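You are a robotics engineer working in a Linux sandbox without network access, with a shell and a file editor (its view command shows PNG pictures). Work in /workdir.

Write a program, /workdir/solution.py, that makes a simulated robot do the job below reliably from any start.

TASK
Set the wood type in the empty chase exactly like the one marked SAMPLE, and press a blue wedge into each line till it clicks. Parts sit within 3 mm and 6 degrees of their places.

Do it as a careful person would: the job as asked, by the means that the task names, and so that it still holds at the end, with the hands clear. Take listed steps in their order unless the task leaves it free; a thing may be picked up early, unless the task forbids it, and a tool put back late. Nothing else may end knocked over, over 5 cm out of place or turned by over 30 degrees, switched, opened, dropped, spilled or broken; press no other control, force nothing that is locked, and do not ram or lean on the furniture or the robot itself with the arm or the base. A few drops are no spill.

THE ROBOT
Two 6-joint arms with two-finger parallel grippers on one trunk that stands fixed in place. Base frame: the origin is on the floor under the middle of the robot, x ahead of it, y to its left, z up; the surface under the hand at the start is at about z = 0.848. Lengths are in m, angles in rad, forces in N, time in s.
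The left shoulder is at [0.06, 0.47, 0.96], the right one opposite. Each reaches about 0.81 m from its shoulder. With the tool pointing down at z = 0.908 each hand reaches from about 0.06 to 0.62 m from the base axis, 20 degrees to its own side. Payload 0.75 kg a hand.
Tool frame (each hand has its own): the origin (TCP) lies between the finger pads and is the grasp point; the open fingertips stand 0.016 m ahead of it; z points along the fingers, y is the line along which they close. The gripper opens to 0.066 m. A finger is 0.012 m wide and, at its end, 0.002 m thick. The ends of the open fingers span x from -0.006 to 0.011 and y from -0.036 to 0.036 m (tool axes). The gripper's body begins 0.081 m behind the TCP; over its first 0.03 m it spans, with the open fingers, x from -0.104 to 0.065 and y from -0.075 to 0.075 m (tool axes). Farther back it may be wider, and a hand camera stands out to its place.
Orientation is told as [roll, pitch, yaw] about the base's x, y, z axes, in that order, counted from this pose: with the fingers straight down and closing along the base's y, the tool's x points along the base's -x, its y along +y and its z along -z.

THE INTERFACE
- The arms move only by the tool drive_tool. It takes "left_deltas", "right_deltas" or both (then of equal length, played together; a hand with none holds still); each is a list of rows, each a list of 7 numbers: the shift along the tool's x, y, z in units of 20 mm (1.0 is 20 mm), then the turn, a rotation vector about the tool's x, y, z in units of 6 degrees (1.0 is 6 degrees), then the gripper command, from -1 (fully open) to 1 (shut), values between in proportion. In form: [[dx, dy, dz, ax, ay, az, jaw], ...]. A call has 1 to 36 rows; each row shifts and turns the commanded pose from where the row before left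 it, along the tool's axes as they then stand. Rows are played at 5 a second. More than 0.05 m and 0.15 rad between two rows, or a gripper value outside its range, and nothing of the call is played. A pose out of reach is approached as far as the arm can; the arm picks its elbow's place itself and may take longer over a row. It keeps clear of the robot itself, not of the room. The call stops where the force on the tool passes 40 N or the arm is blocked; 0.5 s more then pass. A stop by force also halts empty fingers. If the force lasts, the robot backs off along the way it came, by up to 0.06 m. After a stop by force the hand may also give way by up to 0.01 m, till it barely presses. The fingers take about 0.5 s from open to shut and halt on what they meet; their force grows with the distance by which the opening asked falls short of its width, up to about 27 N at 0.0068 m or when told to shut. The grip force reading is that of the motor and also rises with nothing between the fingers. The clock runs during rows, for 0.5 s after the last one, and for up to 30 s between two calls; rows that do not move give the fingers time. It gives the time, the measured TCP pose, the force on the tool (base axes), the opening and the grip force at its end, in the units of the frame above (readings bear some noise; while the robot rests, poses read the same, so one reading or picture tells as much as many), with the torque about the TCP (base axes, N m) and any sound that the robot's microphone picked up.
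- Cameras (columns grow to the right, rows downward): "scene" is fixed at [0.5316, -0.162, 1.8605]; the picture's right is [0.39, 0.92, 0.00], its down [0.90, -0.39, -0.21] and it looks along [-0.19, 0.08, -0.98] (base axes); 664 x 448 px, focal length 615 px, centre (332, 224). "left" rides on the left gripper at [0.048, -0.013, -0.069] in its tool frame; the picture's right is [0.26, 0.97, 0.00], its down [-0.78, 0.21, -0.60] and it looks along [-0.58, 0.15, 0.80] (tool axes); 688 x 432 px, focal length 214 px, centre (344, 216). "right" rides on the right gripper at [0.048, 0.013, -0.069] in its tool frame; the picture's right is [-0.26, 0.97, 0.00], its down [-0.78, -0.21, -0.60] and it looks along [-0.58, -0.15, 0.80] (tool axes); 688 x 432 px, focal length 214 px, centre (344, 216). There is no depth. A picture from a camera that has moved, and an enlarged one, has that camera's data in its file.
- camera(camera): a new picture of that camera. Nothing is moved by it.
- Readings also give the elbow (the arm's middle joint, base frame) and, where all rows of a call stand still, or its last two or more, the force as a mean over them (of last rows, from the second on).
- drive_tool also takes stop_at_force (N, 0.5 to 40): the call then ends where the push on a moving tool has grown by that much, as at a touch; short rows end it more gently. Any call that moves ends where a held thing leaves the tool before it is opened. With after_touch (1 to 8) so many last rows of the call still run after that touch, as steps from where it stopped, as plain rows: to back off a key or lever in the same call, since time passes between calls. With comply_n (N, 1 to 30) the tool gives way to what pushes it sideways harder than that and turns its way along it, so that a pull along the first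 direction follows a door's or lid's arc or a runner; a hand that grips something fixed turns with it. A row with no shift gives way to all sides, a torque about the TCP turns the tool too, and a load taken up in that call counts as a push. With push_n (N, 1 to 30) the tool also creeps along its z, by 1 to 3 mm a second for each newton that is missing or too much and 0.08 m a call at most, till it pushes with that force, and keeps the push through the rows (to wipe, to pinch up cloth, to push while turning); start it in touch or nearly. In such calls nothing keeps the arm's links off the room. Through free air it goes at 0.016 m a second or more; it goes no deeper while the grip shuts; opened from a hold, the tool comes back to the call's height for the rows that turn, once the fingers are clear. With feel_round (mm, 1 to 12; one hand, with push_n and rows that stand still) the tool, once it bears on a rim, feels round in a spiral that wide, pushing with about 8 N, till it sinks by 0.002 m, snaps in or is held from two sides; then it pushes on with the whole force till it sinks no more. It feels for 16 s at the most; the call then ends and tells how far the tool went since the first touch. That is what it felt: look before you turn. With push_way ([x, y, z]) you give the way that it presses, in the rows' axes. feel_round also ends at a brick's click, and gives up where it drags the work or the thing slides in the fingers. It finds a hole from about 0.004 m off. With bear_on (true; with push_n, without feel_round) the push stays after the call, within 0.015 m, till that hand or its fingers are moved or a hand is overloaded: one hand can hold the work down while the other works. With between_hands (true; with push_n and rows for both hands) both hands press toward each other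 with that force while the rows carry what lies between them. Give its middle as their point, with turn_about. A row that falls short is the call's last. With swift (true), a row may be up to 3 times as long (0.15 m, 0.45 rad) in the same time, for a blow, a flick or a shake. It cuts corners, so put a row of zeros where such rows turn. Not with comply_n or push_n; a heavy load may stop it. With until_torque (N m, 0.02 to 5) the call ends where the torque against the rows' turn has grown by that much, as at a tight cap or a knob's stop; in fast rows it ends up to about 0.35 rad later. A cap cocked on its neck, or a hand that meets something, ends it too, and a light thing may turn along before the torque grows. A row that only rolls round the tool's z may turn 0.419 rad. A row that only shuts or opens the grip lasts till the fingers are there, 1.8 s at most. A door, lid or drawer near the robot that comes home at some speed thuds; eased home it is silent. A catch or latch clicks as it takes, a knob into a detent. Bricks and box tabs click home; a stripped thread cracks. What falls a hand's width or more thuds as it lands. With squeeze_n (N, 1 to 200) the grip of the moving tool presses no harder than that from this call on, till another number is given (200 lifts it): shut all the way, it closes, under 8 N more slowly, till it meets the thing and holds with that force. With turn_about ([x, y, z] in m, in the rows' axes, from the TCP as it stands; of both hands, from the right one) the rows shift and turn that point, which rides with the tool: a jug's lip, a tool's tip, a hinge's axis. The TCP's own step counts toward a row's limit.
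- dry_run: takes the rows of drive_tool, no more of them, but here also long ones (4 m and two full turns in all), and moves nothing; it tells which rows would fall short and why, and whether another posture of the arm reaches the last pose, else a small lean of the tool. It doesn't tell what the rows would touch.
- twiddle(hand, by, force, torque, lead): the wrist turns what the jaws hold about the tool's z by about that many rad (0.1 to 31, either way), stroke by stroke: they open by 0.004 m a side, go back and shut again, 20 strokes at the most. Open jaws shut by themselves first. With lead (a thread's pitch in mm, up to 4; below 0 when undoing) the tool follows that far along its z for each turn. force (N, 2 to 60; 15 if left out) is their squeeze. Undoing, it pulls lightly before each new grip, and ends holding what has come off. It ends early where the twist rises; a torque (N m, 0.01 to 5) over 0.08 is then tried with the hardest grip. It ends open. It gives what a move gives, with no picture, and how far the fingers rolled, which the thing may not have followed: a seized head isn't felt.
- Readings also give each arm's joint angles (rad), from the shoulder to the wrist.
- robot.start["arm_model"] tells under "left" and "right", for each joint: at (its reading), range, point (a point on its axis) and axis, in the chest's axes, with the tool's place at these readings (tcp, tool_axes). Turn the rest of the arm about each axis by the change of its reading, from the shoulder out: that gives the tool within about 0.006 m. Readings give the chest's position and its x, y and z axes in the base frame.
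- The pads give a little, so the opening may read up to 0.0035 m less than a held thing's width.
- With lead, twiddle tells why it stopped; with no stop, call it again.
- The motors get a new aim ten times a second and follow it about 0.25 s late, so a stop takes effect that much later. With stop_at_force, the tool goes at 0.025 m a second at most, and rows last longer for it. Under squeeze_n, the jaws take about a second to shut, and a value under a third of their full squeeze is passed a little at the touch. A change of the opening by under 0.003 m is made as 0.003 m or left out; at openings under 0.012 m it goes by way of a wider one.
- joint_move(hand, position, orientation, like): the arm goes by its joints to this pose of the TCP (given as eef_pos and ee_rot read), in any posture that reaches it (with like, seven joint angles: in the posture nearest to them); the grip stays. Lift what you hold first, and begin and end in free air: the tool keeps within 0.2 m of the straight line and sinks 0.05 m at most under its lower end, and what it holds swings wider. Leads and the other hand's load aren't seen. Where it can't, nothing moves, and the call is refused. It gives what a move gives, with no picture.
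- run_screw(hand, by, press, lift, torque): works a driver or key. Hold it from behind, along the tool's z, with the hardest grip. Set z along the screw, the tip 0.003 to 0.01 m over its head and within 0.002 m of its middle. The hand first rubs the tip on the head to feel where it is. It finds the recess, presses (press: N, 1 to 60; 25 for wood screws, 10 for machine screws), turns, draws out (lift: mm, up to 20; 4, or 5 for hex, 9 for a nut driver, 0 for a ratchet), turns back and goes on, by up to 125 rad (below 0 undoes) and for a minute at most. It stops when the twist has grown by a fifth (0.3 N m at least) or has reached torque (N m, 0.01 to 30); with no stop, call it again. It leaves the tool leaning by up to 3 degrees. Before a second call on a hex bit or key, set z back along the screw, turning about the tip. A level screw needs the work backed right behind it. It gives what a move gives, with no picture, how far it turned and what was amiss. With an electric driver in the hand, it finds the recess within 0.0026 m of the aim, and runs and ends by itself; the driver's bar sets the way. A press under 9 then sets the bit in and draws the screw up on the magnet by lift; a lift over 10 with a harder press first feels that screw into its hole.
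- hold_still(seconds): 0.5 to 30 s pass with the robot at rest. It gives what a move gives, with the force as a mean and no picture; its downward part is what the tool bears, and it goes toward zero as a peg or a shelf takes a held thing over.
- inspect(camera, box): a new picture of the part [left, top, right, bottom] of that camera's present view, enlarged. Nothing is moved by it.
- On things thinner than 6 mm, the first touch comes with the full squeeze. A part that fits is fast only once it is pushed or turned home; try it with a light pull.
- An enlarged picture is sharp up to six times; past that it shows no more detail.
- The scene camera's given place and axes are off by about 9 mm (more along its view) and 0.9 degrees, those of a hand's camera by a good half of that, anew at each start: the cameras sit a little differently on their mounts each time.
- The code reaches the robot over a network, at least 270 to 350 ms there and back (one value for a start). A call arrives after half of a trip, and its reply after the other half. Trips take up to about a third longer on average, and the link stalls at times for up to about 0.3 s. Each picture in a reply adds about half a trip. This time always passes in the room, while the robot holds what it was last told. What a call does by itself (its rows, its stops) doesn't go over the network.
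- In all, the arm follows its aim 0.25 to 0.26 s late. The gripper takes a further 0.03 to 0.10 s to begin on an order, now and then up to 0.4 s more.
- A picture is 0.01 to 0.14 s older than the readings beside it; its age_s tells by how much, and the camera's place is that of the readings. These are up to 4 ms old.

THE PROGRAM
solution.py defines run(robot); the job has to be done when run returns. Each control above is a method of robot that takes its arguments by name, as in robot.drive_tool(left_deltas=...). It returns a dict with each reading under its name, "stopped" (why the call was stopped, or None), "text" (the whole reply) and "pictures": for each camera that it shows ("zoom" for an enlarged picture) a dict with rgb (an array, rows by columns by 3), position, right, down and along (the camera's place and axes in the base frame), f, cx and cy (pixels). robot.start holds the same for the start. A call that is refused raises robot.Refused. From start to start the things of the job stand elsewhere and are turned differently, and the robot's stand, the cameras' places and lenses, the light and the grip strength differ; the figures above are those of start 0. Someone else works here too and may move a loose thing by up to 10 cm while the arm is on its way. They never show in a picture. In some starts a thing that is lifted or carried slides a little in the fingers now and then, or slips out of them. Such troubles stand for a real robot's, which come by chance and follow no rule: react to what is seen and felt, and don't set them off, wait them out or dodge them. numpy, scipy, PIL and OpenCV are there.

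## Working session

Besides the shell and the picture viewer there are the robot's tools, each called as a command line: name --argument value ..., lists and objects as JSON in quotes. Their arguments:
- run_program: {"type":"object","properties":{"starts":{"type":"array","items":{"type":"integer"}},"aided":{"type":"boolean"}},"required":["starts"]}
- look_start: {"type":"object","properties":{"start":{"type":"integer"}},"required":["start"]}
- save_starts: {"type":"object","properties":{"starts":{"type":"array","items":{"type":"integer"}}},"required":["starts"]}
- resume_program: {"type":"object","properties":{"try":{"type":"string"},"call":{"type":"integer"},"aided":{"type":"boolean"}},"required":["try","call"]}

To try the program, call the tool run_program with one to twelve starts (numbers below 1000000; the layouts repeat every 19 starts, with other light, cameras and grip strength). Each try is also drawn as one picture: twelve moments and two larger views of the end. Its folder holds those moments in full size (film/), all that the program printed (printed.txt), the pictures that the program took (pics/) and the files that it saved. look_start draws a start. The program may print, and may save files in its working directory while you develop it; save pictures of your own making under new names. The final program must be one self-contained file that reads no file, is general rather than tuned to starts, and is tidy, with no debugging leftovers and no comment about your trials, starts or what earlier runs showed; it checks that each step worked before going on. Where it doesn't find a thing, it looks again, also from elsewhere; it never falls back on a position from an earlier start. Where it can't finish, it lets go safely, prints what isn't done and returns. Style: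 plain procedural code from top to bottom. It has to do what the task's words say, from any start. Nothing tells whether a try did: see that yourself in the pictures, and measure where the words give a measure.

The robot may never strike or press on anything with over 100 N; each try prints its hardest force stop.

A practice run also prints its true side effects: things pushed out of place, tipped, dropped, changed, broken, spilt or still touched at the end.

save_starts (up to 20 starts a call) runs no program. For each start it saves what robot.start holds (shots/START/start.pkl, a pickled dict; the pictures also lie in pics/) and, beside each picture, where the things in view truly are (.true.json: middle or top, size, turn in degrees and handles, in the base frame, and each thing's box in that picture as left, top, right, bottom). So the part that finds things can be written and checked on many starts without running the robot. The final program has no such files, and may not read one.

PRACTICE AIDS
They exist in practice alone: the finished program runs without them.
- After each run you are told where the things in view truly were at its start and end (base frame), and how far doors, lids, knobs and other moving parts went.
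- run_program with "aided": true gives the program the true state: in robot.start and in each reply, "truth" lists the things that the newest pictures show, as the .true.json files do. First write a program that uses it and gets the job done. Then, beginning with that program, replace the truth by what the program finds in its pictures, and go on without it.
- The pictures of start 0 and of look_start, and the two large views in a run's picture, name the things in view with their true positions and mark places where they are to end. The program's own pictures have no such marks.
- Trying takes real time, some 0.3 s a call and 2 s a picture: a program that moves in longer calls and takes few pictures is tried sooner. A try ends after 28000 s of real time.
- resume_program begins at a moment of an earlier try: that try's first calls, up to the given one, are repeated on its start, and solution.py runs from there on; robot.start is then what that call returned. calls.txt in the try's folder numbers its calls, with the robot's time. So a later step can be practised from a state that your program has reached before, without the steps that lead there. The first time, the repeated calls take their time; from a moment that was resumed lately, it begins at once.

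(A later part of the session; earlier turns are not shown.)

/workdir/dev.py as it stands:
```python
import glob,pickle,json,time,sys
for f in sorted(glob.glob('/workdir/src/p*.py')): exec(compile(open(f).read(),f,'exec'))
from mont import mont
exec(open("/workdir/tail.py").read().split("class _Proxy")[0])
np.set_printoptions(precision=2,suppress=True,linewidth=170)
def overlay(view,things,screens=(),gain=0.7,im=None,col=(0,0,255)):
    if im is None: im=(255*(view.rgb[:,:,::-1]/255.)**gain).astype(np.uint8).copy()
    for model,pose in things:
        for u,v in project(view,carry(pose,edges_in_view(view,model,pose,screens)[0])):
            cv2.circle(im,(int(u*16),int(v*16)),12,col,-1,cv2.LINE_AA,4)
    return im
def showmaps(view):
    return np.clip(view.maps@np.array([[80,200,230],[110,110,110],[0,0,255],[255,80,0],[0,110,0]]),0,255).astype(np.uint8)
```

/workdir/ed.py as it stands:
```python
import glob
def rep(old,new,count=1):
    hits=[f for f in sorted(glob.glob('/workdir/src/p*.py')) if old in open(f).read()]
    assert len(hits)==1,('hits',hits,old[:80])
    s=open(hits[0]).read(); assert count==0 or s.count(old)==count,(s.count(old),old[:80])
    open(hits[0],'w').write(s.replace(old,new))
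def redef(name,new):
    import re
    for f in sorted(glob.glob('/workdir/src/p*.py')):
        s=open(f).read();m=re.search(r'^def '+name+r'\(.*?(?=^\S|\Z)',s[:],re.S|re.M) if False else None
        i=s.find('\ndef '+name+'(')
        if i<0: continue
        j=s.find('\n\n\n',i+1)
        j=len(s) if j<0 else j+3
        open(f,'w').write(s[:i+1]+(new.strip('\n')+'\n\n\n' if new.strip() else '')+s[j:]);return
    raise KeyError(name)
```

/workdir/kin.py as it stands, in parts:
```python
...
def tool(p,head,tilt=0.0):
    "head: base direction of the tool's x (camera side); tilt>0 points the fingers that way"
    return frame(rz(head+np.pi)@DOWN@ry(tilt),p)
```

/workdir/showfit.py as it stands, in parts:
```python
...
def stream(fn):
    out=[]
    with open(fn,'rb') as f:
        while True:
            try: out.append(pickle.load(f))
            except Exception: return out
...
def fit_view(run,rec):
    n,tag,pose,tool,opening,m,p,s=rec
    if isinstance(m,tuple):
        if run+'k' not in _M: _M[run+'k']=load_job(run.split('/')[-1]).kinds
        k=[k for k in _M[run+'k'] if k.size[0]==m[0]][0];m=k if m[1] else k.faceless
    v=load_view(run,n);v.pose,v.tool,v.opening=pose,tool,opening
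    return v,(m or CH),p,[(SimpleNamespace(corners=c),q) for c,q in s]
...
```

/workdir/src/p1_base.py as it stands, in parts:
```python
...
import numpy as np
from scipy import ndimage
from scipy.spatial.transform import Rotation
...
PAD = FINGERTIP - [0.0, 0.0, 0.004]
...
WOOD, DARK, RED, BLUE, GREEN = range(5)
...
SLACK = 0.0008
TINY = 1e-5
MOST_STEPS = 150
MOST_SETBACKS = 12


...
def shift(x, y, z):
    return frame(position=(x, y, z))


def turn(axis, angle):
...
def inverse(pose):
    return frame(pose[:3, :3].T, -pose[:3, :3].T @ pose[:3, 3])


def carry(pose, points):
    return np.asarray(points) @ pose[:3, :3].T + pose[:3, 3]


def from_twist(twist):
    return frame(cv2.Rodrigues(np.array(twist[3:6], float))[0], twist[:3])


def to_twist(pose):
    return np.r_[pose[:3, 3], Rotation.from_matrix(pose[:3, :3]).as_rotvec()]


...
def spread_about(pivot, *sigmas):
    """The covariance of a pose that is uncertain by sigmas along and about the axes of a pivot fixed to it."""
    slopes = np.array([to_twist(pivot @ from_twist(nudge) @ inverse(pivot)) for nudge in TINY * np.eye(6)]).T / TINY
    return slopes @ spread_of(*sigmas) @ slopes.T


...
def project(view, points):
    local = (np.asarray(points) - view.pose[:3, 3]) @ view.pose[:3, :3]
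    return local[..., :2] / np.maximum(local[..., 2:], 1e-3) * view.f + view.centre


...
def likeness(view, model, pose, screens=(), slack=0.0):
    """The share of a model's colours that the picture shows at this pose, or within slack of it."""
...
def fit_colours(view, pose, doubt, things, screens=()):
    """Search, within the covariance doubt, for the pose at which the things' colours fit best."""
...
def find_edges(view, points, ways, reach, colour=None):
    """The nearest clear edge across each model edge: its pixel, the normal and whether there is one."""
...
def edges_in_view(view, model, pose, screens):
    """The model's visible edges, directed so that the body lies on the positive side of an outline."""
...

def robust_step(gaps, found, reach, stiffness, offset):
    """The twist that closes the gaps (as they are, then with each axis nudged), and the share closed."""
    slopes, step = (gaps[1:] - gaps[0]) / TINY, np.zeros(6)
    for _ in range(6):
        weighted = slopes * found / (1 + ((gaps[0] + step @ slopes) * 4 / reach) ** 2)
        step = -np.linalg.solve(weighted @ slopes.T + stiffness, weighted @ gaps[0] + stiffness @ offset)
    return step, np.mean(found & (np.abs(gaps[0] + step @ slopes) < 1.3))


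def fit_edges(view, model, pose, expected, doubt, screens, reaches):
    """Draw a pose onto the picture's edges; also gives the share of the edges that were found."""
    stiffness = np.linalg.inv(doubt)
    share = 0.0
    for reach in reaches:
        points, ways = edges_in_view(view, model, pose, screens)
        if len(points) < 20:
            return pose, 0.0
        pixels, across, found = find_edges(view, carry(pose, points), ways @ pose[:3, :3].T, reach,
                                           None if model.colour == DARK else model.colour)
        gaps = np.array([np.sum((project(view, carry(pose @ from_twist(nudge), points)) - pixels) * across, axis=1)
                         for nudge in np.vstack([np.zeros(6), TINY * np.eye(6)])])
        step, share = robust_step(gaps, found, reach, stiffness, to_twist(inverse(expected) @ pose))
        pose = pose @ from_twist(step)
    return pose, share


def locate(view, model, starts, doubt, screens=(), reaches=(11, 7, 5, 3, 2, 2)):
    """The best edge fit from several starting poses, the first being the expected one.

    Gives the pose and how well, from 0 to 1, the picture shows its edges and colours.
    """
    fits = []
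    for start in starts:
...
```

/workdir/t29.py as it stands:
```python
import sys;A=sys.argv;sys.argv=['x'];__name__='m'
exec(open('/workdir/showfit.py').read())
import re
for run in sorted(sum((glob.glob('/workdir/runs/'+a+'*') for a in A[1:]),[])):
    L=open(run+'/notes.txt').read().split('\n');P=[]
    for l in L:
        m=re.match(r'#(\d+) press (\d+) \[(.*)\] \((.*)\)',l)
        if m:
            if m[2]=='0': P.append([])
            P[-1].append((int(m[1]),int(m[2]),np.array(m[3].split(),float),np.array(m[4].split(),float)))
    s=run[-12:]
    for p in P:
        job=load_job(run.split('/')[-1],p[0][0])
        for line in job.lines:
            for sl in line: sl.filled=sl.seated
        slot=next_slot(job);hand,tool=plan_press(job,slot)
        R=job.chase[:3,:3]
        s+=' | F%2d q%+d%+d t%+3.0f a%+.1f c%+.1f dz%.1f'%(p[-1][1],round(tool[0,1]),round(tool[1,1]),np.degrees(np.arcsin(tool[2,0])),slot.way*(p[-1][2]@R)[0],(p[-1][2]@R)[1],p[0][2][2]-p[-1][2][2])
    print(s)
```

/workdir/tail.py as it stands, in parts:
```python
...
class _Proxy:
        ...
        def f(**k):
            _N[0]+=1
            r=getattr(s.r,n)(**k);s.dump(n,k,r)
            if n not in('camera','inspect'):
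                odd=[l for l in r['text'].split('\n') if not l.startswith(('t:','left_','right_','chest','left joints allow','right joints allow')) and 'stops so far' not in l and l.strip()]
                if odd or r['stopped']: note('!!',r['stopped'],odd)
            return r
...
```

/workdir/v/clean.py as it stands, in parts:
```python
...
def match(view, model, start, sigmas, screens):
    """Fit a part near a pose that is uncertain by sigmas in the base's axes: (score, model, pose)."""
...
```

View /workdir/v/f.png

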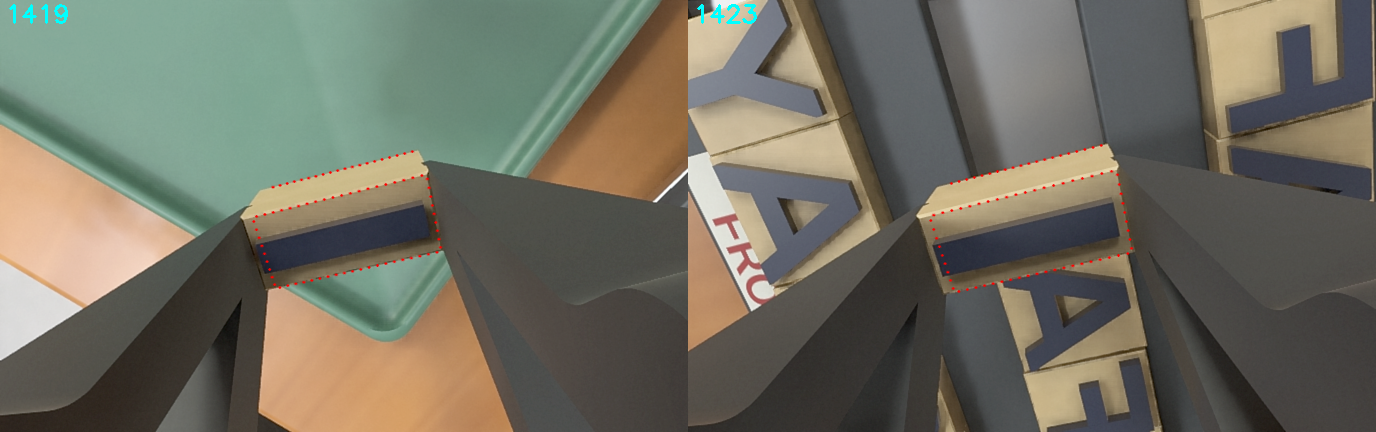

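```bash
cd /workdir && export OMP_NUM_THREADS=1; cat > t32.py <<'E'
import sys;A=sys.argv;sys.argv=['x'];__name__='m'
exec(open('/workdir/showfit.py').read())
import re
def held_cases(pats):
    out=[]
    for run in sorted(sum((glob.glob('/workdir/runs/'+a) for a in pats),[])):
        L=open(run+'/notes.txt').read().split('\n');recs={(r[0],r[1]):r for r in stream(run+'/fits.pkl')}
        for i,l in enumerate(L):
            m=re.match(r'#(\d+) held (\w+) (\S+) \[(.*)\] (\S+)',l)
            if m: out.append(SimpleNamespace(run=run,n=int(m[1]),hand=m[2],w=float(m[3]),d=np.array(m[4].split(),float)/1e3,fit=float(m[5]),rec=recs[int(m[1]),'held'],first=' shut ' in L[i-1]))
    return out
def unpack(c):
    v,m,seen,_=fit_view(c.run,c.rec)
    P=v.tool@shift(*PAD)          # = pose@pad
    pad=inverse(seen)@P@from_twist(c.d)
    return v,m,P@inverse(pad),pad,seen
if A[0].endswith('t32.py'):
    C=held_cases(A[1:]);C.sort(key=lambda c:-c.d[2]);ims=[]
    for c in C[:9]:
        v,model,pose,pad,seen=unpack(c);print(c.run[-12:],c.n,c.w,c.first,round(v.opening*1e3,1));im=None
        for slack,col in((1,(0,255,0)),(3,(0,0,255))):
            doubt = spread_about(pad, 0.002 * slack, 0.0004, 0.002 * slack, 0.005, 0.04 * slack ** 2, 0.008)
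            for st in(pose,fit_colours(v,pose,doubt,[(model,pose)])):
                p,sh=fit_edges(v,model,st,pose,doubt,(),(11,7,5,3,2,2))
                print('   ',slack,to_twist(inverse(pad)@inverse(pose)@st@pad)[[0,2,4]]*1e3,to_twist(inverse(pad)@inverse(pose)@p@pad)*1e3,round(sh,2),round(likeness(v,model,p),2))
            im=overlay(v,[(model,p)],im=im,col=col)
        ims.append(cv2.resize(im[60:380,120:570],(450,320)))
    cv2.imwrite('v/f.png',np.vstack([np.hstack(ims[i:i+3]) for i in(0,3,6)]))
E
python3 t32.py '02[2-6]*'
```

```text
Traceback (most recent call last):
  File "/workdir/t32.py", line 18, in <module>
    C=held_cases(A[1:]);C.sort(key=lambda c:-c.d[2]);ims=[]
  File "/workdir/t32.py", line 7, in held_cases
    L=open(run+'/notes.txt').read().split('\n');recs={(r[0],r[1]):r for r in stream(run+'/fits.pkl')}
      ~~~~^^^^^^^^^^^^^^^^^^
FileNotFoundError: [Errno 2] No such file or directory: '/workdir/runs/022_start29/notes.txt'
```

View /workdir/v/f.png

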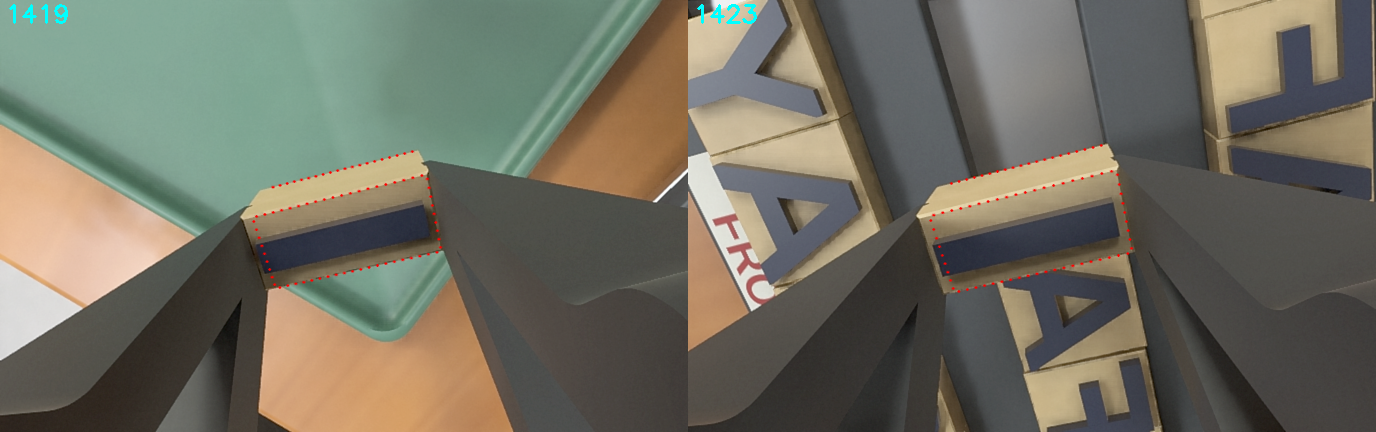

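```bash
cd /workdir && export OMP_NUM_THREADS=1; python3 t32.py '02[3-6]*'
```

```text
/023_start25 370 13.66 True 28.8
    1 [ 0. -0. -0.] [ -0.75  -0.39   0.36  -0.2  -22.15  -0.18] 0.94 0.94
    1 [ -1.    -0.7  -19.41] [ -0.76  -0.39   0.36  -0.21 -22.07  -0.18] 0.94 0.94
    3 [ 0. -0. -0.] [ -1.29  -0.38   1.17  -0.22 -13.25  -0.16] 0.94 0.99
    3 [-1.89  0.89 10.13] [-5.93 -0.21  8.14 -0.22 67.66 -0.  ] 0.92 0.96
/026_start12 1419 13.68 True 28.8
    1 [-0.  0. -0.] [-4.3   0.    6.8   0.71 60.09 -2.4 ] 0.91 0.97
    1 [-0.8   0.62 -7.36] [-4.3  -0.    6.8   0.74 60.09 -2.41] 0.91 0.97
    3 [-0.  0. -0.] [-4.4  -0.    7.    0.78 61.26 -2.31] 0.9 0.97
    3 [ -1.41   1.24 -33.34] [-4.39 -0.    6.99  0.81 61.21 -2.31] 0.9 0.97
025_start102 367 13.85 True 28.9
    1 [-0.  0.  0.] [-4.01 -0.4   5.82 -1.21 48.8   2.59] 0.9 0.98
    1 [-0.58 -0.26 -0.75] [-4.01 -0.4   5.81  0.38 48.76  3.69] 0.88 0.98
    3 [-0.  0.  0.] [-4.12 -0.4   6.02 -1.08 49.91  2.74] 0.89 0.98
    3 [-0.59 -0.01  1.67] [-4.12 -0.4   6.03  0.36 49.93  3.71] 0.87 0.98
s/024_start5 373 29.06 False 28.9
    1 [-0. -0.  0.] [ 0.39 -0.06  1.34 -1.32 52.68 -0.11] 0.44 0.8
    1 [  0.67   4.52 -55.94] [  0.8    0.1    5.1   -1.69 -52.11   1.02] 0.78 0.93
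    3 [-0. -0.  0.] [-0.48  0.06  4.35 -0.93 65.84 -0.05] 0.52 0.84
    3 [-0.99 10.33 20.05] [  0.4    0.09   5.29  -1.08 -25.65   1.7 ] 0.7 0.93
s/024_start3 737 32.03 False 29.7
    1 [-0.  0.  0.] [-2.08  0.4   4.59  2.2  63.67 -1.5 ] 0.74 0.96
    1 [ -0.64   3.07 -19.53] [-2.1   0.4   4.6   2.22 64.35 -1.79] 0.73 0.96
    3 [-0.  0.  0.] [-2.13  0.4   4.65  2.23 65.54 -1.95] 0.73 0.96
    3 [ -0.97   4.12 -51.59] [-2.12  0.4   4.65  2.2  65.54 -1.99] 0.73 0.96
025_start106 168 23.11 True 28.7
    1 [ 0. -0. -0.] [-1.34 -0.4   4.59 -0.29  4.63  1.11] 0.83 0.98
    1 [-0.31  2.21 -7.98] [-1.33 -0.4   4.57 -0.24  4.56  1.01] 0.83 0.98
    3 [ 0. -0. -0.] [-1.35 -0.41  4.62 -0.27  4.7   1.17] 0.86 0.98
    3 [-0.83  2.94  6.03] [-1.35 -0.4   4.61 -0.26  4.7   1.13] 0.88 0.98
/024_start13 783 18.89 True 29.2
    1 [ 0.  0. -0.] [-2.9   0.4   4.2  -0.79 12.77  4.46] 0.98 1.0
    1 [-1.42  0.34 -0.74] [-0.8  -0.21 -0.38 -2.32 -2.75  3.67] 0.89 0.99
    3 [ 0.  0. -0.] [-2.88  0.41  4.26 -1.03 20.48  4.19] 0.98 0.99
    3 [-1.06  1.22 38.61] [ -1.32   0.47   3.72  -2.28 202.03   4.36] 0.91 0.96
s/026_start3 1461 25.91 False 29.0
    1 [ 0. -0.  0.] [-1.81  0.18  3.36 -0.23 70.19  4.72] 0.51 0.89
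    1 [-0.48  2.16 -0.26] [ -0.6    0.1    4.2   -0.9  -44.59   2.58] 0.82 0.91
    3 [ 0. -0.  0.] [ -2.65   0.22   3.22   0.21 147.28   6.52] 0.44 0.79
    3 [-0.87  3.49 12.65] [-2.93 -1.17  7.1  -0.73 47.77  4.76] 0.86 0.92
/024_start11 403 18.55 False 28.8
    1 [ 0.  0. -0.] [-0.79  0.11  1.88 -1.77 33.15  1.4 ] 0.91 0.88
    1 [-1.04  1.47  4.28] [ 0.19 -0.43 -0.38  0.47  1.24  3.27] 0.75 0.86
    3 [ 0.  0. -0.] [-0.79  0.09  1.95 -1.71 58.73  1.8 ] 0.89 0.89
    3 [ -2.77   4.53 -44.88] [ -1.89  -0.45   4.32   0.89 -76.89   3.17] 0.88 0.88
```

View /workdir/v/f.png

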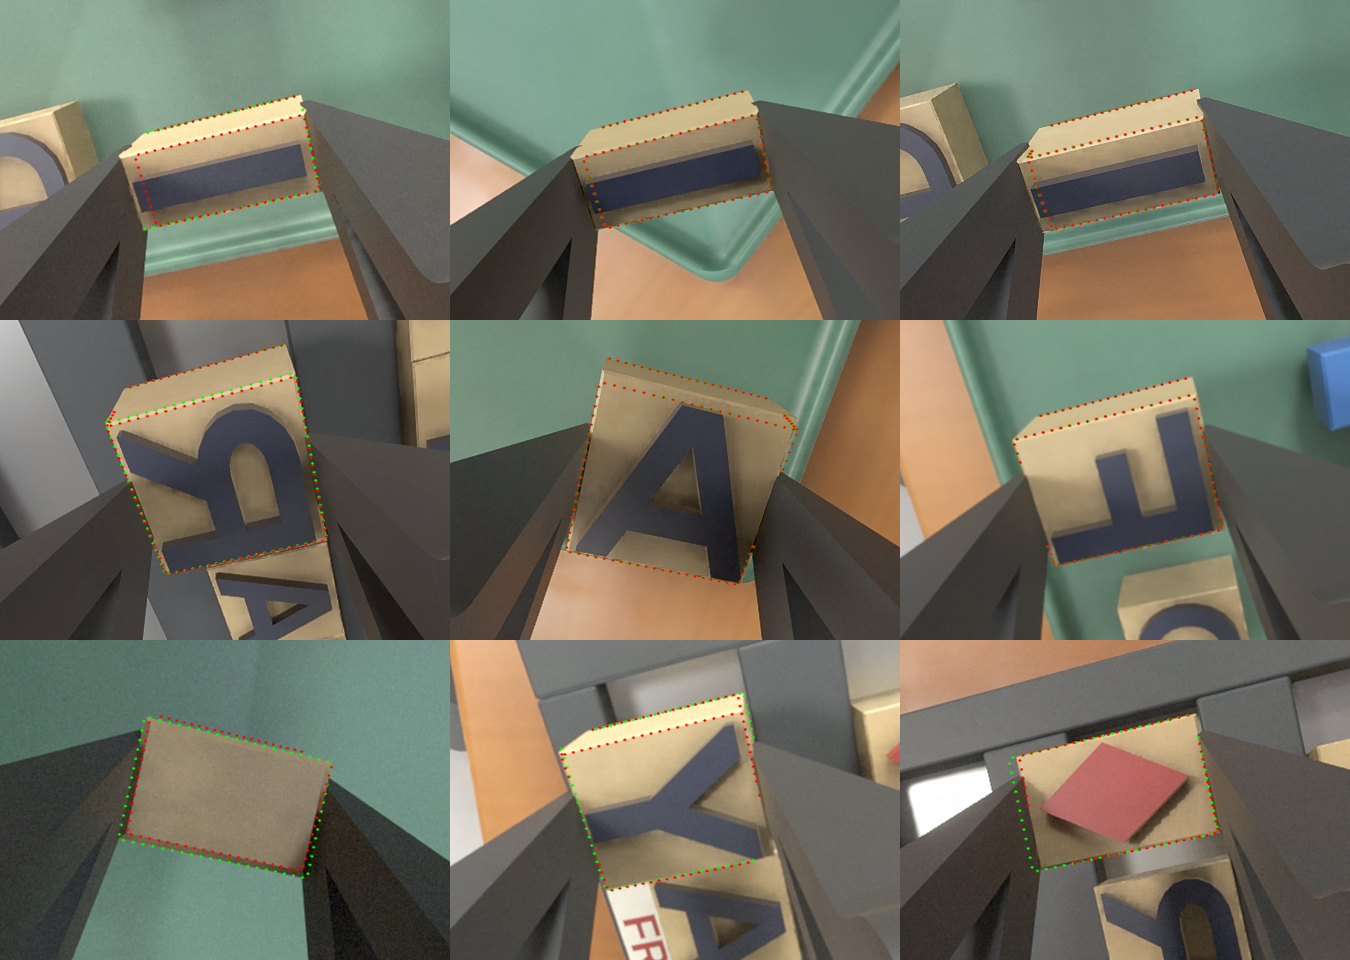

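```bash
cd /workdir && export OMP_NUM_THREADS=1; rm -rf src_v7; cp -r src src_v7; python3 - <<'E'
import json,glob
j=json.load(open(sorted(glob.glob('/workdir/shots/*/pics/*scene*.true.json'))[0]))
L=j if isinstance(j,list) else list(j.values())[0]
print(str(j)[:1500])
E
python3 - <<'E'
exec(open('/workdir/ed.py').read())
redef('robust_step','''
def robust_step(gaps, found, reach, stiffness, offset):
    """The step that closes the gaps (as they are, then with each unknown nudged), and the share closed."""
    slopes, step = (gaps[1:] - gaps[0]) / TINY, np.zeros(len(offset))
    for _ in range(6):
        weighted = slopes * found / (1 + ((gaps[0] + step @ slopes) * 4 / reach) ** 2)
        step = -np.linalg.solve(weighted @ slopes.T + stiffness, weighted @ gaps[0] + stiffness @ offset)
    return step, np.mean(found & (np.abs(gaps[0] + step @ slopes) < 1.3))
''')
redef('fit_edges','''
def fit_edges(view, model, pose, expected, doubt, screens, reaches):
    """Draw a pose onto the picture's edges; also gives the share of the edges that were found.

    A hand's camera shows a block's width more exactly than it was read, so there the width may give a little.
    """
    give = GIVE if model.glyph and view.tool is not None else TINY
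    stiffness = np.linalg.inv(linalg.block_diag(doubt, give ** 2))
    share = widening = 0.0
    for reach in reaches:
        points, ways = edges_in_view(view, model, pose, screens)
        if len(points) < 20:
            return pose, 0.0
        moved = [carry(pose @ from_twist(nudge), points * [1 + (widening + nudge[6]) / model.size[0], 1, 1])
                 for nudge in np.vstack([np.zeros(7), TINY * np.eye(7)])]
        pixels, across, found = find_edges(view, moved[0], ways @ pose[:3, :3].T, reach,
                                           None if model.colour == DARK else model.colour)
        gaps = np.sum((project(view, moved) - pixels) * across, axis=2)
        step, share = robust_step(gaps, found, reach, stiffness, np.r_[to_twist(inverse(expected) @ pose), widening])
        pose, widening = pose @ from_twist(step), widening + step[6]
    note_w[0] = widening
    return pose, share
''')
rep('from scipy import ndimage','from scipy import linalg, ndimage')
rep('TINY = 1e-5\n','TINY = 1e-5\nGIVE = 0.0003\nnote_w=[0]\n')
E
cat > t33.py <<'E'
exec(open('/workdir/t32.py').read())
C=[c for c in held_cases(A[1:]) if c.first and c.w!=16]
R=[]
for c in C:
    v,model,pose,pad,seen=unpack(c);row=[c.w]
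    doubt = spread_about(pad, 0.002, 0.0004, 0.002, 0.005, 0.04, 0.008)
    for GIVE in(1e-5,0.0001,0.0003):
        p,sh=fit_edges(v,model,pose,pose,doubt,(),(11,7,5,3,2,2))
        row+=[to_twist(inverse(pad)@inverse(pose)@p@pad)[2]*1e3,note_w[0]*1e3+c.w,sh]
    R.append(row)
R=np.array(R)
for a,b in((10,15),(17,21),(22,24),(24,26),(26,28),(28,30),(30,34),(0,40)):
    r=R[(R[:,0]>a)&(R[:,0]<b)];print(a,len(r),'mean',r.mean(0),'\n      sd',r.std(0),'maxz',r[:,[1,4,7]].max(0))
E
time python3 t33.py '025*' '026_start12'
```

```text
{'time_s': 0.0, 'things': [{'name': 'empty type chase', 'centre': [0.404, -0.206, 0.856], 'size': [0.18, 0.163, 0.016], 'yaw': -94.0, 'tilt': 0, 'foot_top_z': [0.848, 0.864], 'box': [215, 220, 350, 349]}, {'name': 'letter c block', 'centre': [0.507, 0.087, 0.864], 'size': [0.027, 0.03, 0.023], 'yaw': -99.0, 'tilt': 0, 'foot_top_z': [0.852, 0.875], 'box': [459, 261, 482, 284]}, {'name': 'letter r block', 'centre': [0.396, 0.104, 0.864], 'size': [0.029, 0.03, 0.023], 'yaw': -99.0, 'tilt': 0, 'foot_top_z': [0.852, 0.875], 'box': [440, 196, 463, 219]}, {'name': 'letter a block', 'centre': [0.524, 0.193, 0.864], 'size': [0.031, 0.03, 0.023], 'yaw': -99.0, 'tilt': 0, 'foot_top_z': [0.852, 0.875], 'box': [520, 245, 547, 268]}, {'name': 'letter f block', 'centre': [0.452, 0.095, 0.864], 'size': [0.023, 0.03, 0.023], 'yaw': -99.0, 'tilt': 0, 'foot_top_z': [0.852, 0.875], 'box': [451, 229, 471, 251]}, {'name': 'letter t block', 'centre': [0.413, 0.21, 0.864], 'size': [0.024, 0.03, 0.023], 'yaw': -99.0, 'tilt': 0, 'foot_top_z': [0.852, 0.875], 'box': [502, 181, 524, 204]}, {'name': 'diamond ornament block', 'centre': [0.444, 0.042, 0.864], 'size': [0.019, 0.03, 0.023], 'yaw': -99.0, 'tilt': 0, 'foot_top_z': [0.852, 0.875], 'box': [421, 237, 438, 258]}, {'name':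 'letter f block', 'centre': [0.333, 0.059, 0.864], 'size': [0.023, 0.03, 0.023], 'yaw': -99.0, 'tilt': 0, 'foot_top_z': [0.852, 0.875], 'box': [402, 173, 421, 195]}, {'name': 'letter a block', 'centre': [0.515, 0.14, 0.864], 'siz
10 16 mean [13.45  1.54 13.45  0.89  0.82 13.42  0.9   0.51 13.08  0.95] 
      sd [0.32 2.54 0.32 0.12 1.83 0.28 0.15 1.61 0.4  0.09] maxz [6.8  4.84 2.3 ]
17 49 mean [19.16  0.34 19.16  0.92  0.37 19.15  0.93  0.31 19.07  0.95] 
      sd [0.28 1.41 0.28 0.08 1.45 0.26 0.07 1.56 0.24 0.04] maxz [2.41 2.5  3.35]
22 44 mean [23.36  0.41 23.36  0.84  0.49 23.39  0.86  0.63 23.38  0.87] 
      sd [0.31 1.27 0.31 0.09 1.25 0.3  0.09 1.3  0.37 0.09] maxz [4.51 4.39 4.3 ]
24 58 mean [24.67  0.48 24.67  0.89  0.5  24.67  0.89  0.47 24.56  0.91] 
      sd [0.41 1.28 0.41 0.09 1.15 0.4  0.08 1.25 0.44 0.07] maxz [2.8  2.15 2.01]
26 49 mean [26.91  0.36 26.91  0.84  0.32 26.91  0.85  0.31 26.83  0.88] 
      sd [0.45 1.44 0.45 0.12 1.42 0.44 0.12 1.42 0.47 0.11] maxz [3.9  3.89 3.94]
28 62 mean [28.91  0.31 28.91  0.87  0.31 28.89  0.88  0.25 28.82  0.9 ] 
      sd [0.39 1.21 0.39 0.09 1.18 0.39 0.09 1.32 0.51 0.07] maxz [3.21 3.22 3.33]
30 70 mean [31.11  0.41 31.11  0.9   0.46 31.11  0.91  0.44 31.06  0.91] 
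      sd [0.24 1.02 0.24 0.07 1.06 0.22 0.07 1.06 0.2  0.07] maxz [2.78 2.77 2.6 ]
0 348 mean [25.58  0.44 25.58  0.88  0.43 25.58  0.89  0.4  25.5   0.91] 
      sd [4.67 1.37 4.67 0.1  1.28 4.67 0.1  1.33 4.71 0.08] maxz [6.8  4.84 4.3 ]
real	0m21.267s
user	0m19.539s
sys	0m0.548s
```

```bash
cd /workdir && export OMP_NUM_THREADS=1; cat > t34.py <<'E'
exec(open('/workdir/t32.py').read())
C=[c for c in held_cases(A[1:]) if c.first and c.w<20 and c.w!=16]
def full(view,model,pose,pad):
    seen, fit = pose, 0.0
    for slack, swing in [(1, 0.0)] + [(3, swing) for swing in (0.0, 0.7, -0.7, 1.4, -1.4)]:
        if not swing or fit < 0.8:
            start = pose @ pad @ turn("y", swing) @ inverse(pad)
            doubt = spread_about(pad, 0.002 * slack, 0.0004, 0.002 * slack, 0.005, 0.04 * slack ** 2, 0.008)
            other, better = locate(view, model, [start, fit_colours(view, start, doubt, [(model, start)])], doubt)
            if better > fit + 0.04:
                seen, fit = other, better
    return seen,fit
for c in C:
    v,model,pose,pad,seen=unpack(c)
    c.p,c.f=full(v,model,pose,pad);c.e=to_twist(inverse(pad)@inverse(pose)@c.p@pad)*1e3
print(len(C),np.std([c.d*1e3 for c in C],axis=0),np.std([c.e for c in C],axis=0))
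C.sort(key=lambda c:-abs(c.e[2]));ims=[]
for c in C[:9]:
    v,model,pose,pad,seen=unpack(c);print(c.run[-12:],c.n,c.w,c.d*1e3,c.e,c.fit,round(c.f,2))
    im=overlay(v,[(model,c.p)],im=overlay(v,[(model,pose)],col=(0,255,0)));ims.append(cv2.resize(im[60:380,120:570],(450,320)))
cv2.imwrite('v/f.png',np.vstack([np.hstack(ims[i:i+3]) for i in(0,3,6)]))
E
time python3 t34.py '02[3-6]*'; cat t28.py
```

```text
144 [ 1.07  0.31  1.77  1.63 36.5   5.15] [ 0.88  0.29  1.45  1.57 26.44  5.34]
/026_start12 1394 13.68 [-3.1 -0.3  1.5 -4.4  4.5 18.8] [ 0.49 -0.15 -4.93 -0.41  0.21 17.01] 0.89 0.88
/026_start12 1496 19.28 [ -0.1   0.7  -4.4   4.   -3.7 -13.7] [ -0.39   0.72  -3.74   3.79   7.94 -14.15] 0.92 0.93
s/026_start9 736 19.13 [ -1.1   0.3  -4.5  -3.7 128.6  14.4] [ -1.68   0.68  -3.63  -6.44 129.49  15.26] 0.95 0.95
s/026_start3 329 19.18 [ -0.4   0.2  -3.5   2.6   2.1 -16.9] [ -0.35   0.19  -3.54   2.68   1.22 -15.82] 0.95 0.94
025_start111 497 18.73 [-2.9 -0.2  3.3  0.9 32.3 -4.1] [-2.88 -0.2   3.35  0.86 26.5  -4.03] 0.96 0.96
s/026_start9 761 19.13 [ 0.2  0.   2.7 -2.4 37.6  2.1] [-0.08  0.25  3.26 -3.57 37.63  2.32] 0.93 0.95
s/026_start3 381 19.18 [ -0.2   0.4  -3.2   2.4   8.1 -15.6] [ -0.19   0.39  -3.25   3.03   7.09 -15.86] 0.94 0.93
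025_start109 208 19.51 [ 0.6 -0.5 -3.1  1.5 19.3  0.4] [ 0.65 -0.5  -3.24  1.42 12.7   0.78] 0.98 0.97
s/026_start3 432 19.18 [  0.7   0.2  -3.4   4.9 -23.1 -12.7] [  0.61   0.25  -3.12   3.59 -10.94 -17.65] 0.94 0.96
import sys;A=sys.argv;sys.argv=['x'];__name__='m'
exec(open('/workdir/showfit.py').read())
R={}
for run in sorted(glob.glob('/workdir/runs/'+A[1]+'*')):
    for r in stream(run+'/fits.pkl'):
        if r[1] not in('held','sight'): continue
        v,m,p,s=fit_view(run,r)
        d=spread_of(.002,.002,.002,.02,.02,.02);q,f=locate(v,m,[p],d,s)
        n=len(edges_in_view(v,m,p,s)[0])
        R.setdefault((r[1],m is CH),[]).append((f,n,distance(p,q)*1e3))
        if f<0.8 or n<30: print(run[-11:],r[0],r[1],m.size[0],f,n)
for k,a in R.items(): print(k,len(a));print(np.percentile(a,[0,2,10,50,90,100],axis=0).T)
real	0m18.979s
user	0m18.180s
sys	0m0.575s
```

View /workdir/v/f.png

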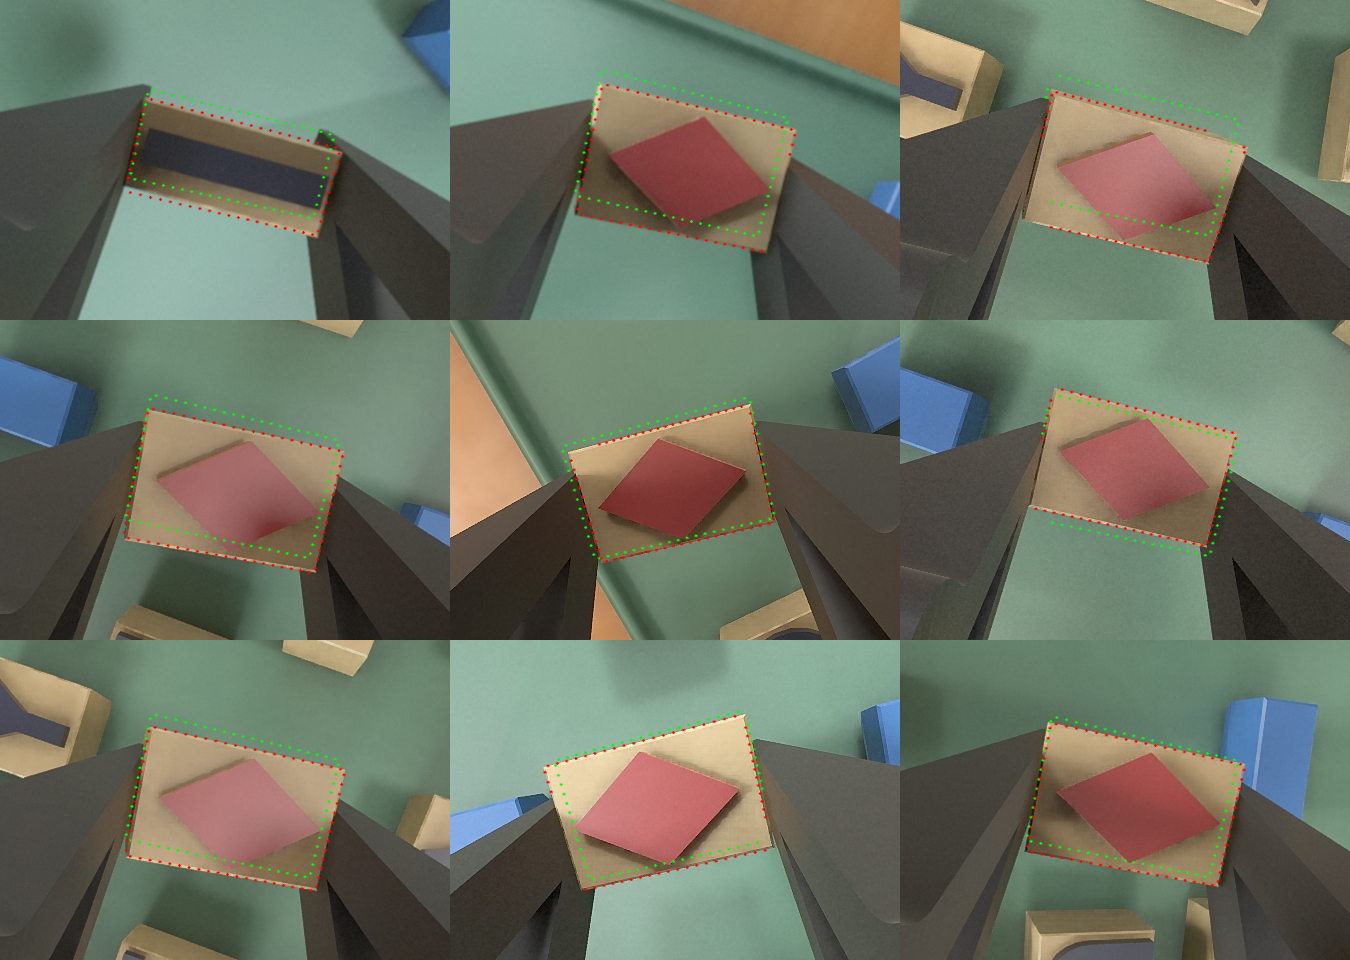

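```bash
cd /workdir && export OMP_NUM_THREADS=1; python3 - <<'E'
exec(open('/workdir/ed.py').read())
rep('    note_w[0] = widening\n','');rep('note_w=[0]\n','')
E
python3 t29.py 025 026; grep -E " press |snap|!!" runs/026_start17/notes.txt | cut -c1-150; grep -E " press |snap|!!" runs/025_start111/notes.txt | cut -c1-150
```

```text
025_start101 | F 2 q+0+1 t+15 a+1.3 c+0.9 dz1.3 | F 6 q+0+1 t+15 a+0.2 c+0.1 dz1.3 | F 8 q+0-1 t+15 a-0.4 c+0.7 dz1.3
025_start102 | F 2 q+0+1 t+15 a+0.4 c-0.1 dz1.7 | F10 q+0-1 t+15 a+1.0 c+0.6 dz1.0 | F 2 q+0-1 t+15 a+1.0 c+0.6 dz0.9
025_start103 | F 6 q+0+1 t+15 a+0.0 c-0.5 dz1.2 | F 8 q+0+1 t+15 a-0.2 c+0.7 dz1.9 | F 6 q+0+1 t+15 a-0.1 c+0.2 dz1.5
025_start104 | F 4 q+0+1 t+20 a-0.1 c+1.3 dz1.5 | F10 q+0+1 t+15 a+0.1 c+0.1 dz1.9 | F10 q+0+1 t+15 a+0.2 c+0.4 dz1.6
025_start105 | F 8 q+0+1 t+15 a-0.0 c-0.3 dz1.5 | F 2 q+0-1 t+15 a+0.4 c+1.4 dz0.8 | F 4 q+0-1 t+15 a+0.7 c+1.2 dz1.4
025_start106 | F 4 q+0+1 t+15 a+1.3 c+0.7 dz0.9 | F 4 q+0-1 t+15 a-0.6 c+1.4 dz1.1 | F 6 q+0-1 t+15 a+2.1 c-0.6 dz1.1
025_start107 | F 8 q+0+1 t+20 a-0.2 c+0.7 dz1.2 | F12 q+0+1 t+15 a+0.5 c+1.3 dz1.5 | F 8 q+0+1 t+15 a+1.2 c+0.4 dz1.5
025_start108 | F 2 q+0+1 t+15 a+0.5 c+1.7 dz1.8 | F 8 q+0-1 t+15 a-0.0 c+0.7 dz1.3 | F 4 q+0-1 t+15 a+0.5 c+0.5 dz1.1
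025_start109 | F 2 q+0+1 t+15 a+0.3 c+0.9 dz1.6 | F 4 q+0+1 t+15 a-0.2 c+0.6 dz1.6 | F 2 q+0-1 t+15 a+0.2 c+0.8 dz1.0
025_start110 | F 8 q+0+1 t+15 a-0.1 c-0.4 dz1.1 | F 2 q+0-1 t+15 a+0.2 c+0.9 dz0.9 | F10 q+0-1 t+15 a-0.2 c+0.4 dz1.1
025_start111 | F 6 q+0+1 t+20 a-0.5 c+0.2 dz1.3 | F 8 q+0+1 t+15 a-0.5 c+0.3 dz2.0 | F18 q+0+1 t+15 a-2.0 c-0.3 dz1.7
025_start112 | F 2 q+0+1 t+15 a+0.4 c+0.2 dz1.3 | F 4 q+0-1 t+15 a+0.3 c-0.1 dz1.0 | F 8 q+0-1 t+15 a+1.3 c-0.2 dz1.7
/026_start12 | F 6 q+1+0 t+15 a+0.9 c+1.2 dz1.7 | F 2 q+0+1 t+15 a+1.0 c+0.5 dz0.8 | F 4 q+1+0 t+20 a+1.0 c-1.2 dz1.5
/026_start17 | F16 q+0+1 t+15 a-0.7 c+0.8 dz2.0 | F 2 q+0-1 t+15 a-0.2 c+0.9 dz1.0 | F16 q+0-1 t+15 a+3.0 c+0.4 dz1.5 | F14 q+0-1 t+15 a+1.7 c+1.2 dz0.7
s/026_start3 | F 2 q+0+1 t+15 a+0.5 c+1.2 dz1.1 | F10 q+0-1 t+15 a+0.0 c+0.8 dz1.8 | F 6 q+1+0 t+20 a-0.4 c+0.9 dz1.5
s/026_start9 | F 2 q+1+0 t+20 a+1.6 c-0.9 dz1.7 | F 4 q+0+1 t+15 a+0.8 c+0.8 dz1.1 | F16 q+0+1 t+15 a-0.4 c-0.1 dz2.0 | F 6 q+0+1 t+15 a+0.4 c+0.1 dz1.9
#859 press 0 [0.9 0.3 1.3] (-0.50 -0.20 5.60)
#860 press 2 [-0.2 -0.5 1.0] (-8.60 -5.80 6.70)
#861 press 4 [0.3 -1.6 0.4] (-5.20 -6.00 11.00)
#862 press 6 [0.3 -1.7 0.1] (3.10 -0.30 15.20)
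#863 press 8 [0.4 -1.8 -0.0] (3.90 0.10 18.90)
#864 press 10 [0.7 -1.7 -0.3] (10.90 4.10 22.80)
#865 press 12 [0.7 -1.8 -0.4] (7.50 2.50 24.20)
#866 press 14 [0.8 -1.5 -0.5] (3.60 0.60 28.30)
#867 !! None (heard: snap)
#867 press 16 [0.8 -0.7 -0.7] (7.80 3.60 28.20)
#899 press 0 [1.5 0.8 1.4] (10.30 13.40 13.80)
#900 !! None (heard: snap)
#900 press 2 [0.9 -0.2 0.4] (-7.70 -6.30 9.90)
#932 press 0 [0.8 1.9 1.3] (4.70 8.50 12.00)
#933 press 2 [0.9 2.7 0.7] (7.50 12.30 14.50)
#934 press 4 [0.9 2.9 0.5] (6.00 10.60 16.40)
#935 press 6 [0.6 2.9 0.3] (1.20 5.70 17.20)
#936 press 8 [0.3 3.1 -0.0] (8.40 14.50 24.20)
#937 press 10 [0.4 3.1 -0.1] (1.50 5.60 24.60)
#938 press 12 [0.3 2.8 -0.1] (0.50 3.00 23.80)
#939 press 14 [0.3 2.8 -0.1] (3.30 6.40 25.20)
#940 press 16 [0.3 3.0 -0.2] (4.00 10.80 33.20)
#941 !! stopped in row 3 (right hand): the force on the tool passed its limit at 40 N (the readings are from after the stop); the commanded pose is no
#951 press 0 [1.8 1.4 1.2] (9.80 13.60 14.70)
#952 press 2 [1.8 1.5 1.1] (2.40 5.10 13.90)
#953 press 4 [1.7 1.6 1.1] (5.80 8.30 17.40)
#954 press 6 [1.1 1.7 0.7] (-1.10 2.60 17.70)
#955 press 8 [1.1 1.7 0.6] (8.30 13.20 26.30)
#956 press 10 [1.1 1.7 0.6] (2.10 6.90 25.60)
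#957 press 12 [1.1 1.8 0.5] (3.70 8.20 29.10)
#958 press 14 [1.1 1.8 0.5] (3.60 8.30 32.50)
#959 !! stopped in row 2 (right hand): the force on the tool passed its limit at 40 N (the readings are from after the stop); the commanded pose is no
#764 press 0 [0.6 0.1 0.3] (14.20 7.80 12.70)
#765 press 2 [0.7 -0.0 0.1] (1.90 -1.80 9.70)
#766 press 4 [0.2 -0.4 0.1] (-12.90 -10.30 7.30)
#767 !! None (heard: snap)
#767 press 6 [0.2 -0.5 -1.0] (12.30 7.30 16.60)
#801 press 0 [0.3 -0.6 1.1] (-2.40 -3.30 4.80)
#802 press 2 [0.8 -0.2 0.6] (6.20 4.10 13.40)
#803 press 4 [0.6 -0.4 0.4] (3.60 2.10 13.70)
#804 press 6 [0.3 -0.6 -0.1] (10.20 7.00 20.00)
#805 !! None (heard: snap)
#805 press 8 [0.3 -0.5 -0.9] (5.00 3.30 17.10)
#862 press 0 [0.2 -0.4 0.3] (2.50 1.20 6.10)
#863 press 2 [-0.9 -0.4 0.3] (-2.50 -2.20 6.70)
#864 press 4 [-0.6 -0.6 -0.1] (10.30 7.10 15.70)
#865 press 6 [-0.8 -1.5 -0.7] (-6.20 -6.60 11.30)
#866 press 8 [-0.7 -1.7 -0.8] (-4.70 -5.90 15.10)
#867 press 10 [-0.6 -1.8 -1.0] (-3.80 -5.80 17.50)
#868 press 12 [-0.5 -1.9 -1.1] (3.90 -0.60 23.70)
#869 press 14 [-0.5 -1.9 -1.2] (3.10 1.30 25.00)
#870 press 16 [-0.5 -2.2 -1.2] (-2.60 -4.90 25.00)
#871 press 18 [-0.2 -2.0 -1.4] (6.60 3.30 33.00)
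#872 !! stopped in row 2 (right hand): the force on the tool passed its limit at 40 N (the readings are from after the stop); the commanded pose is no
```

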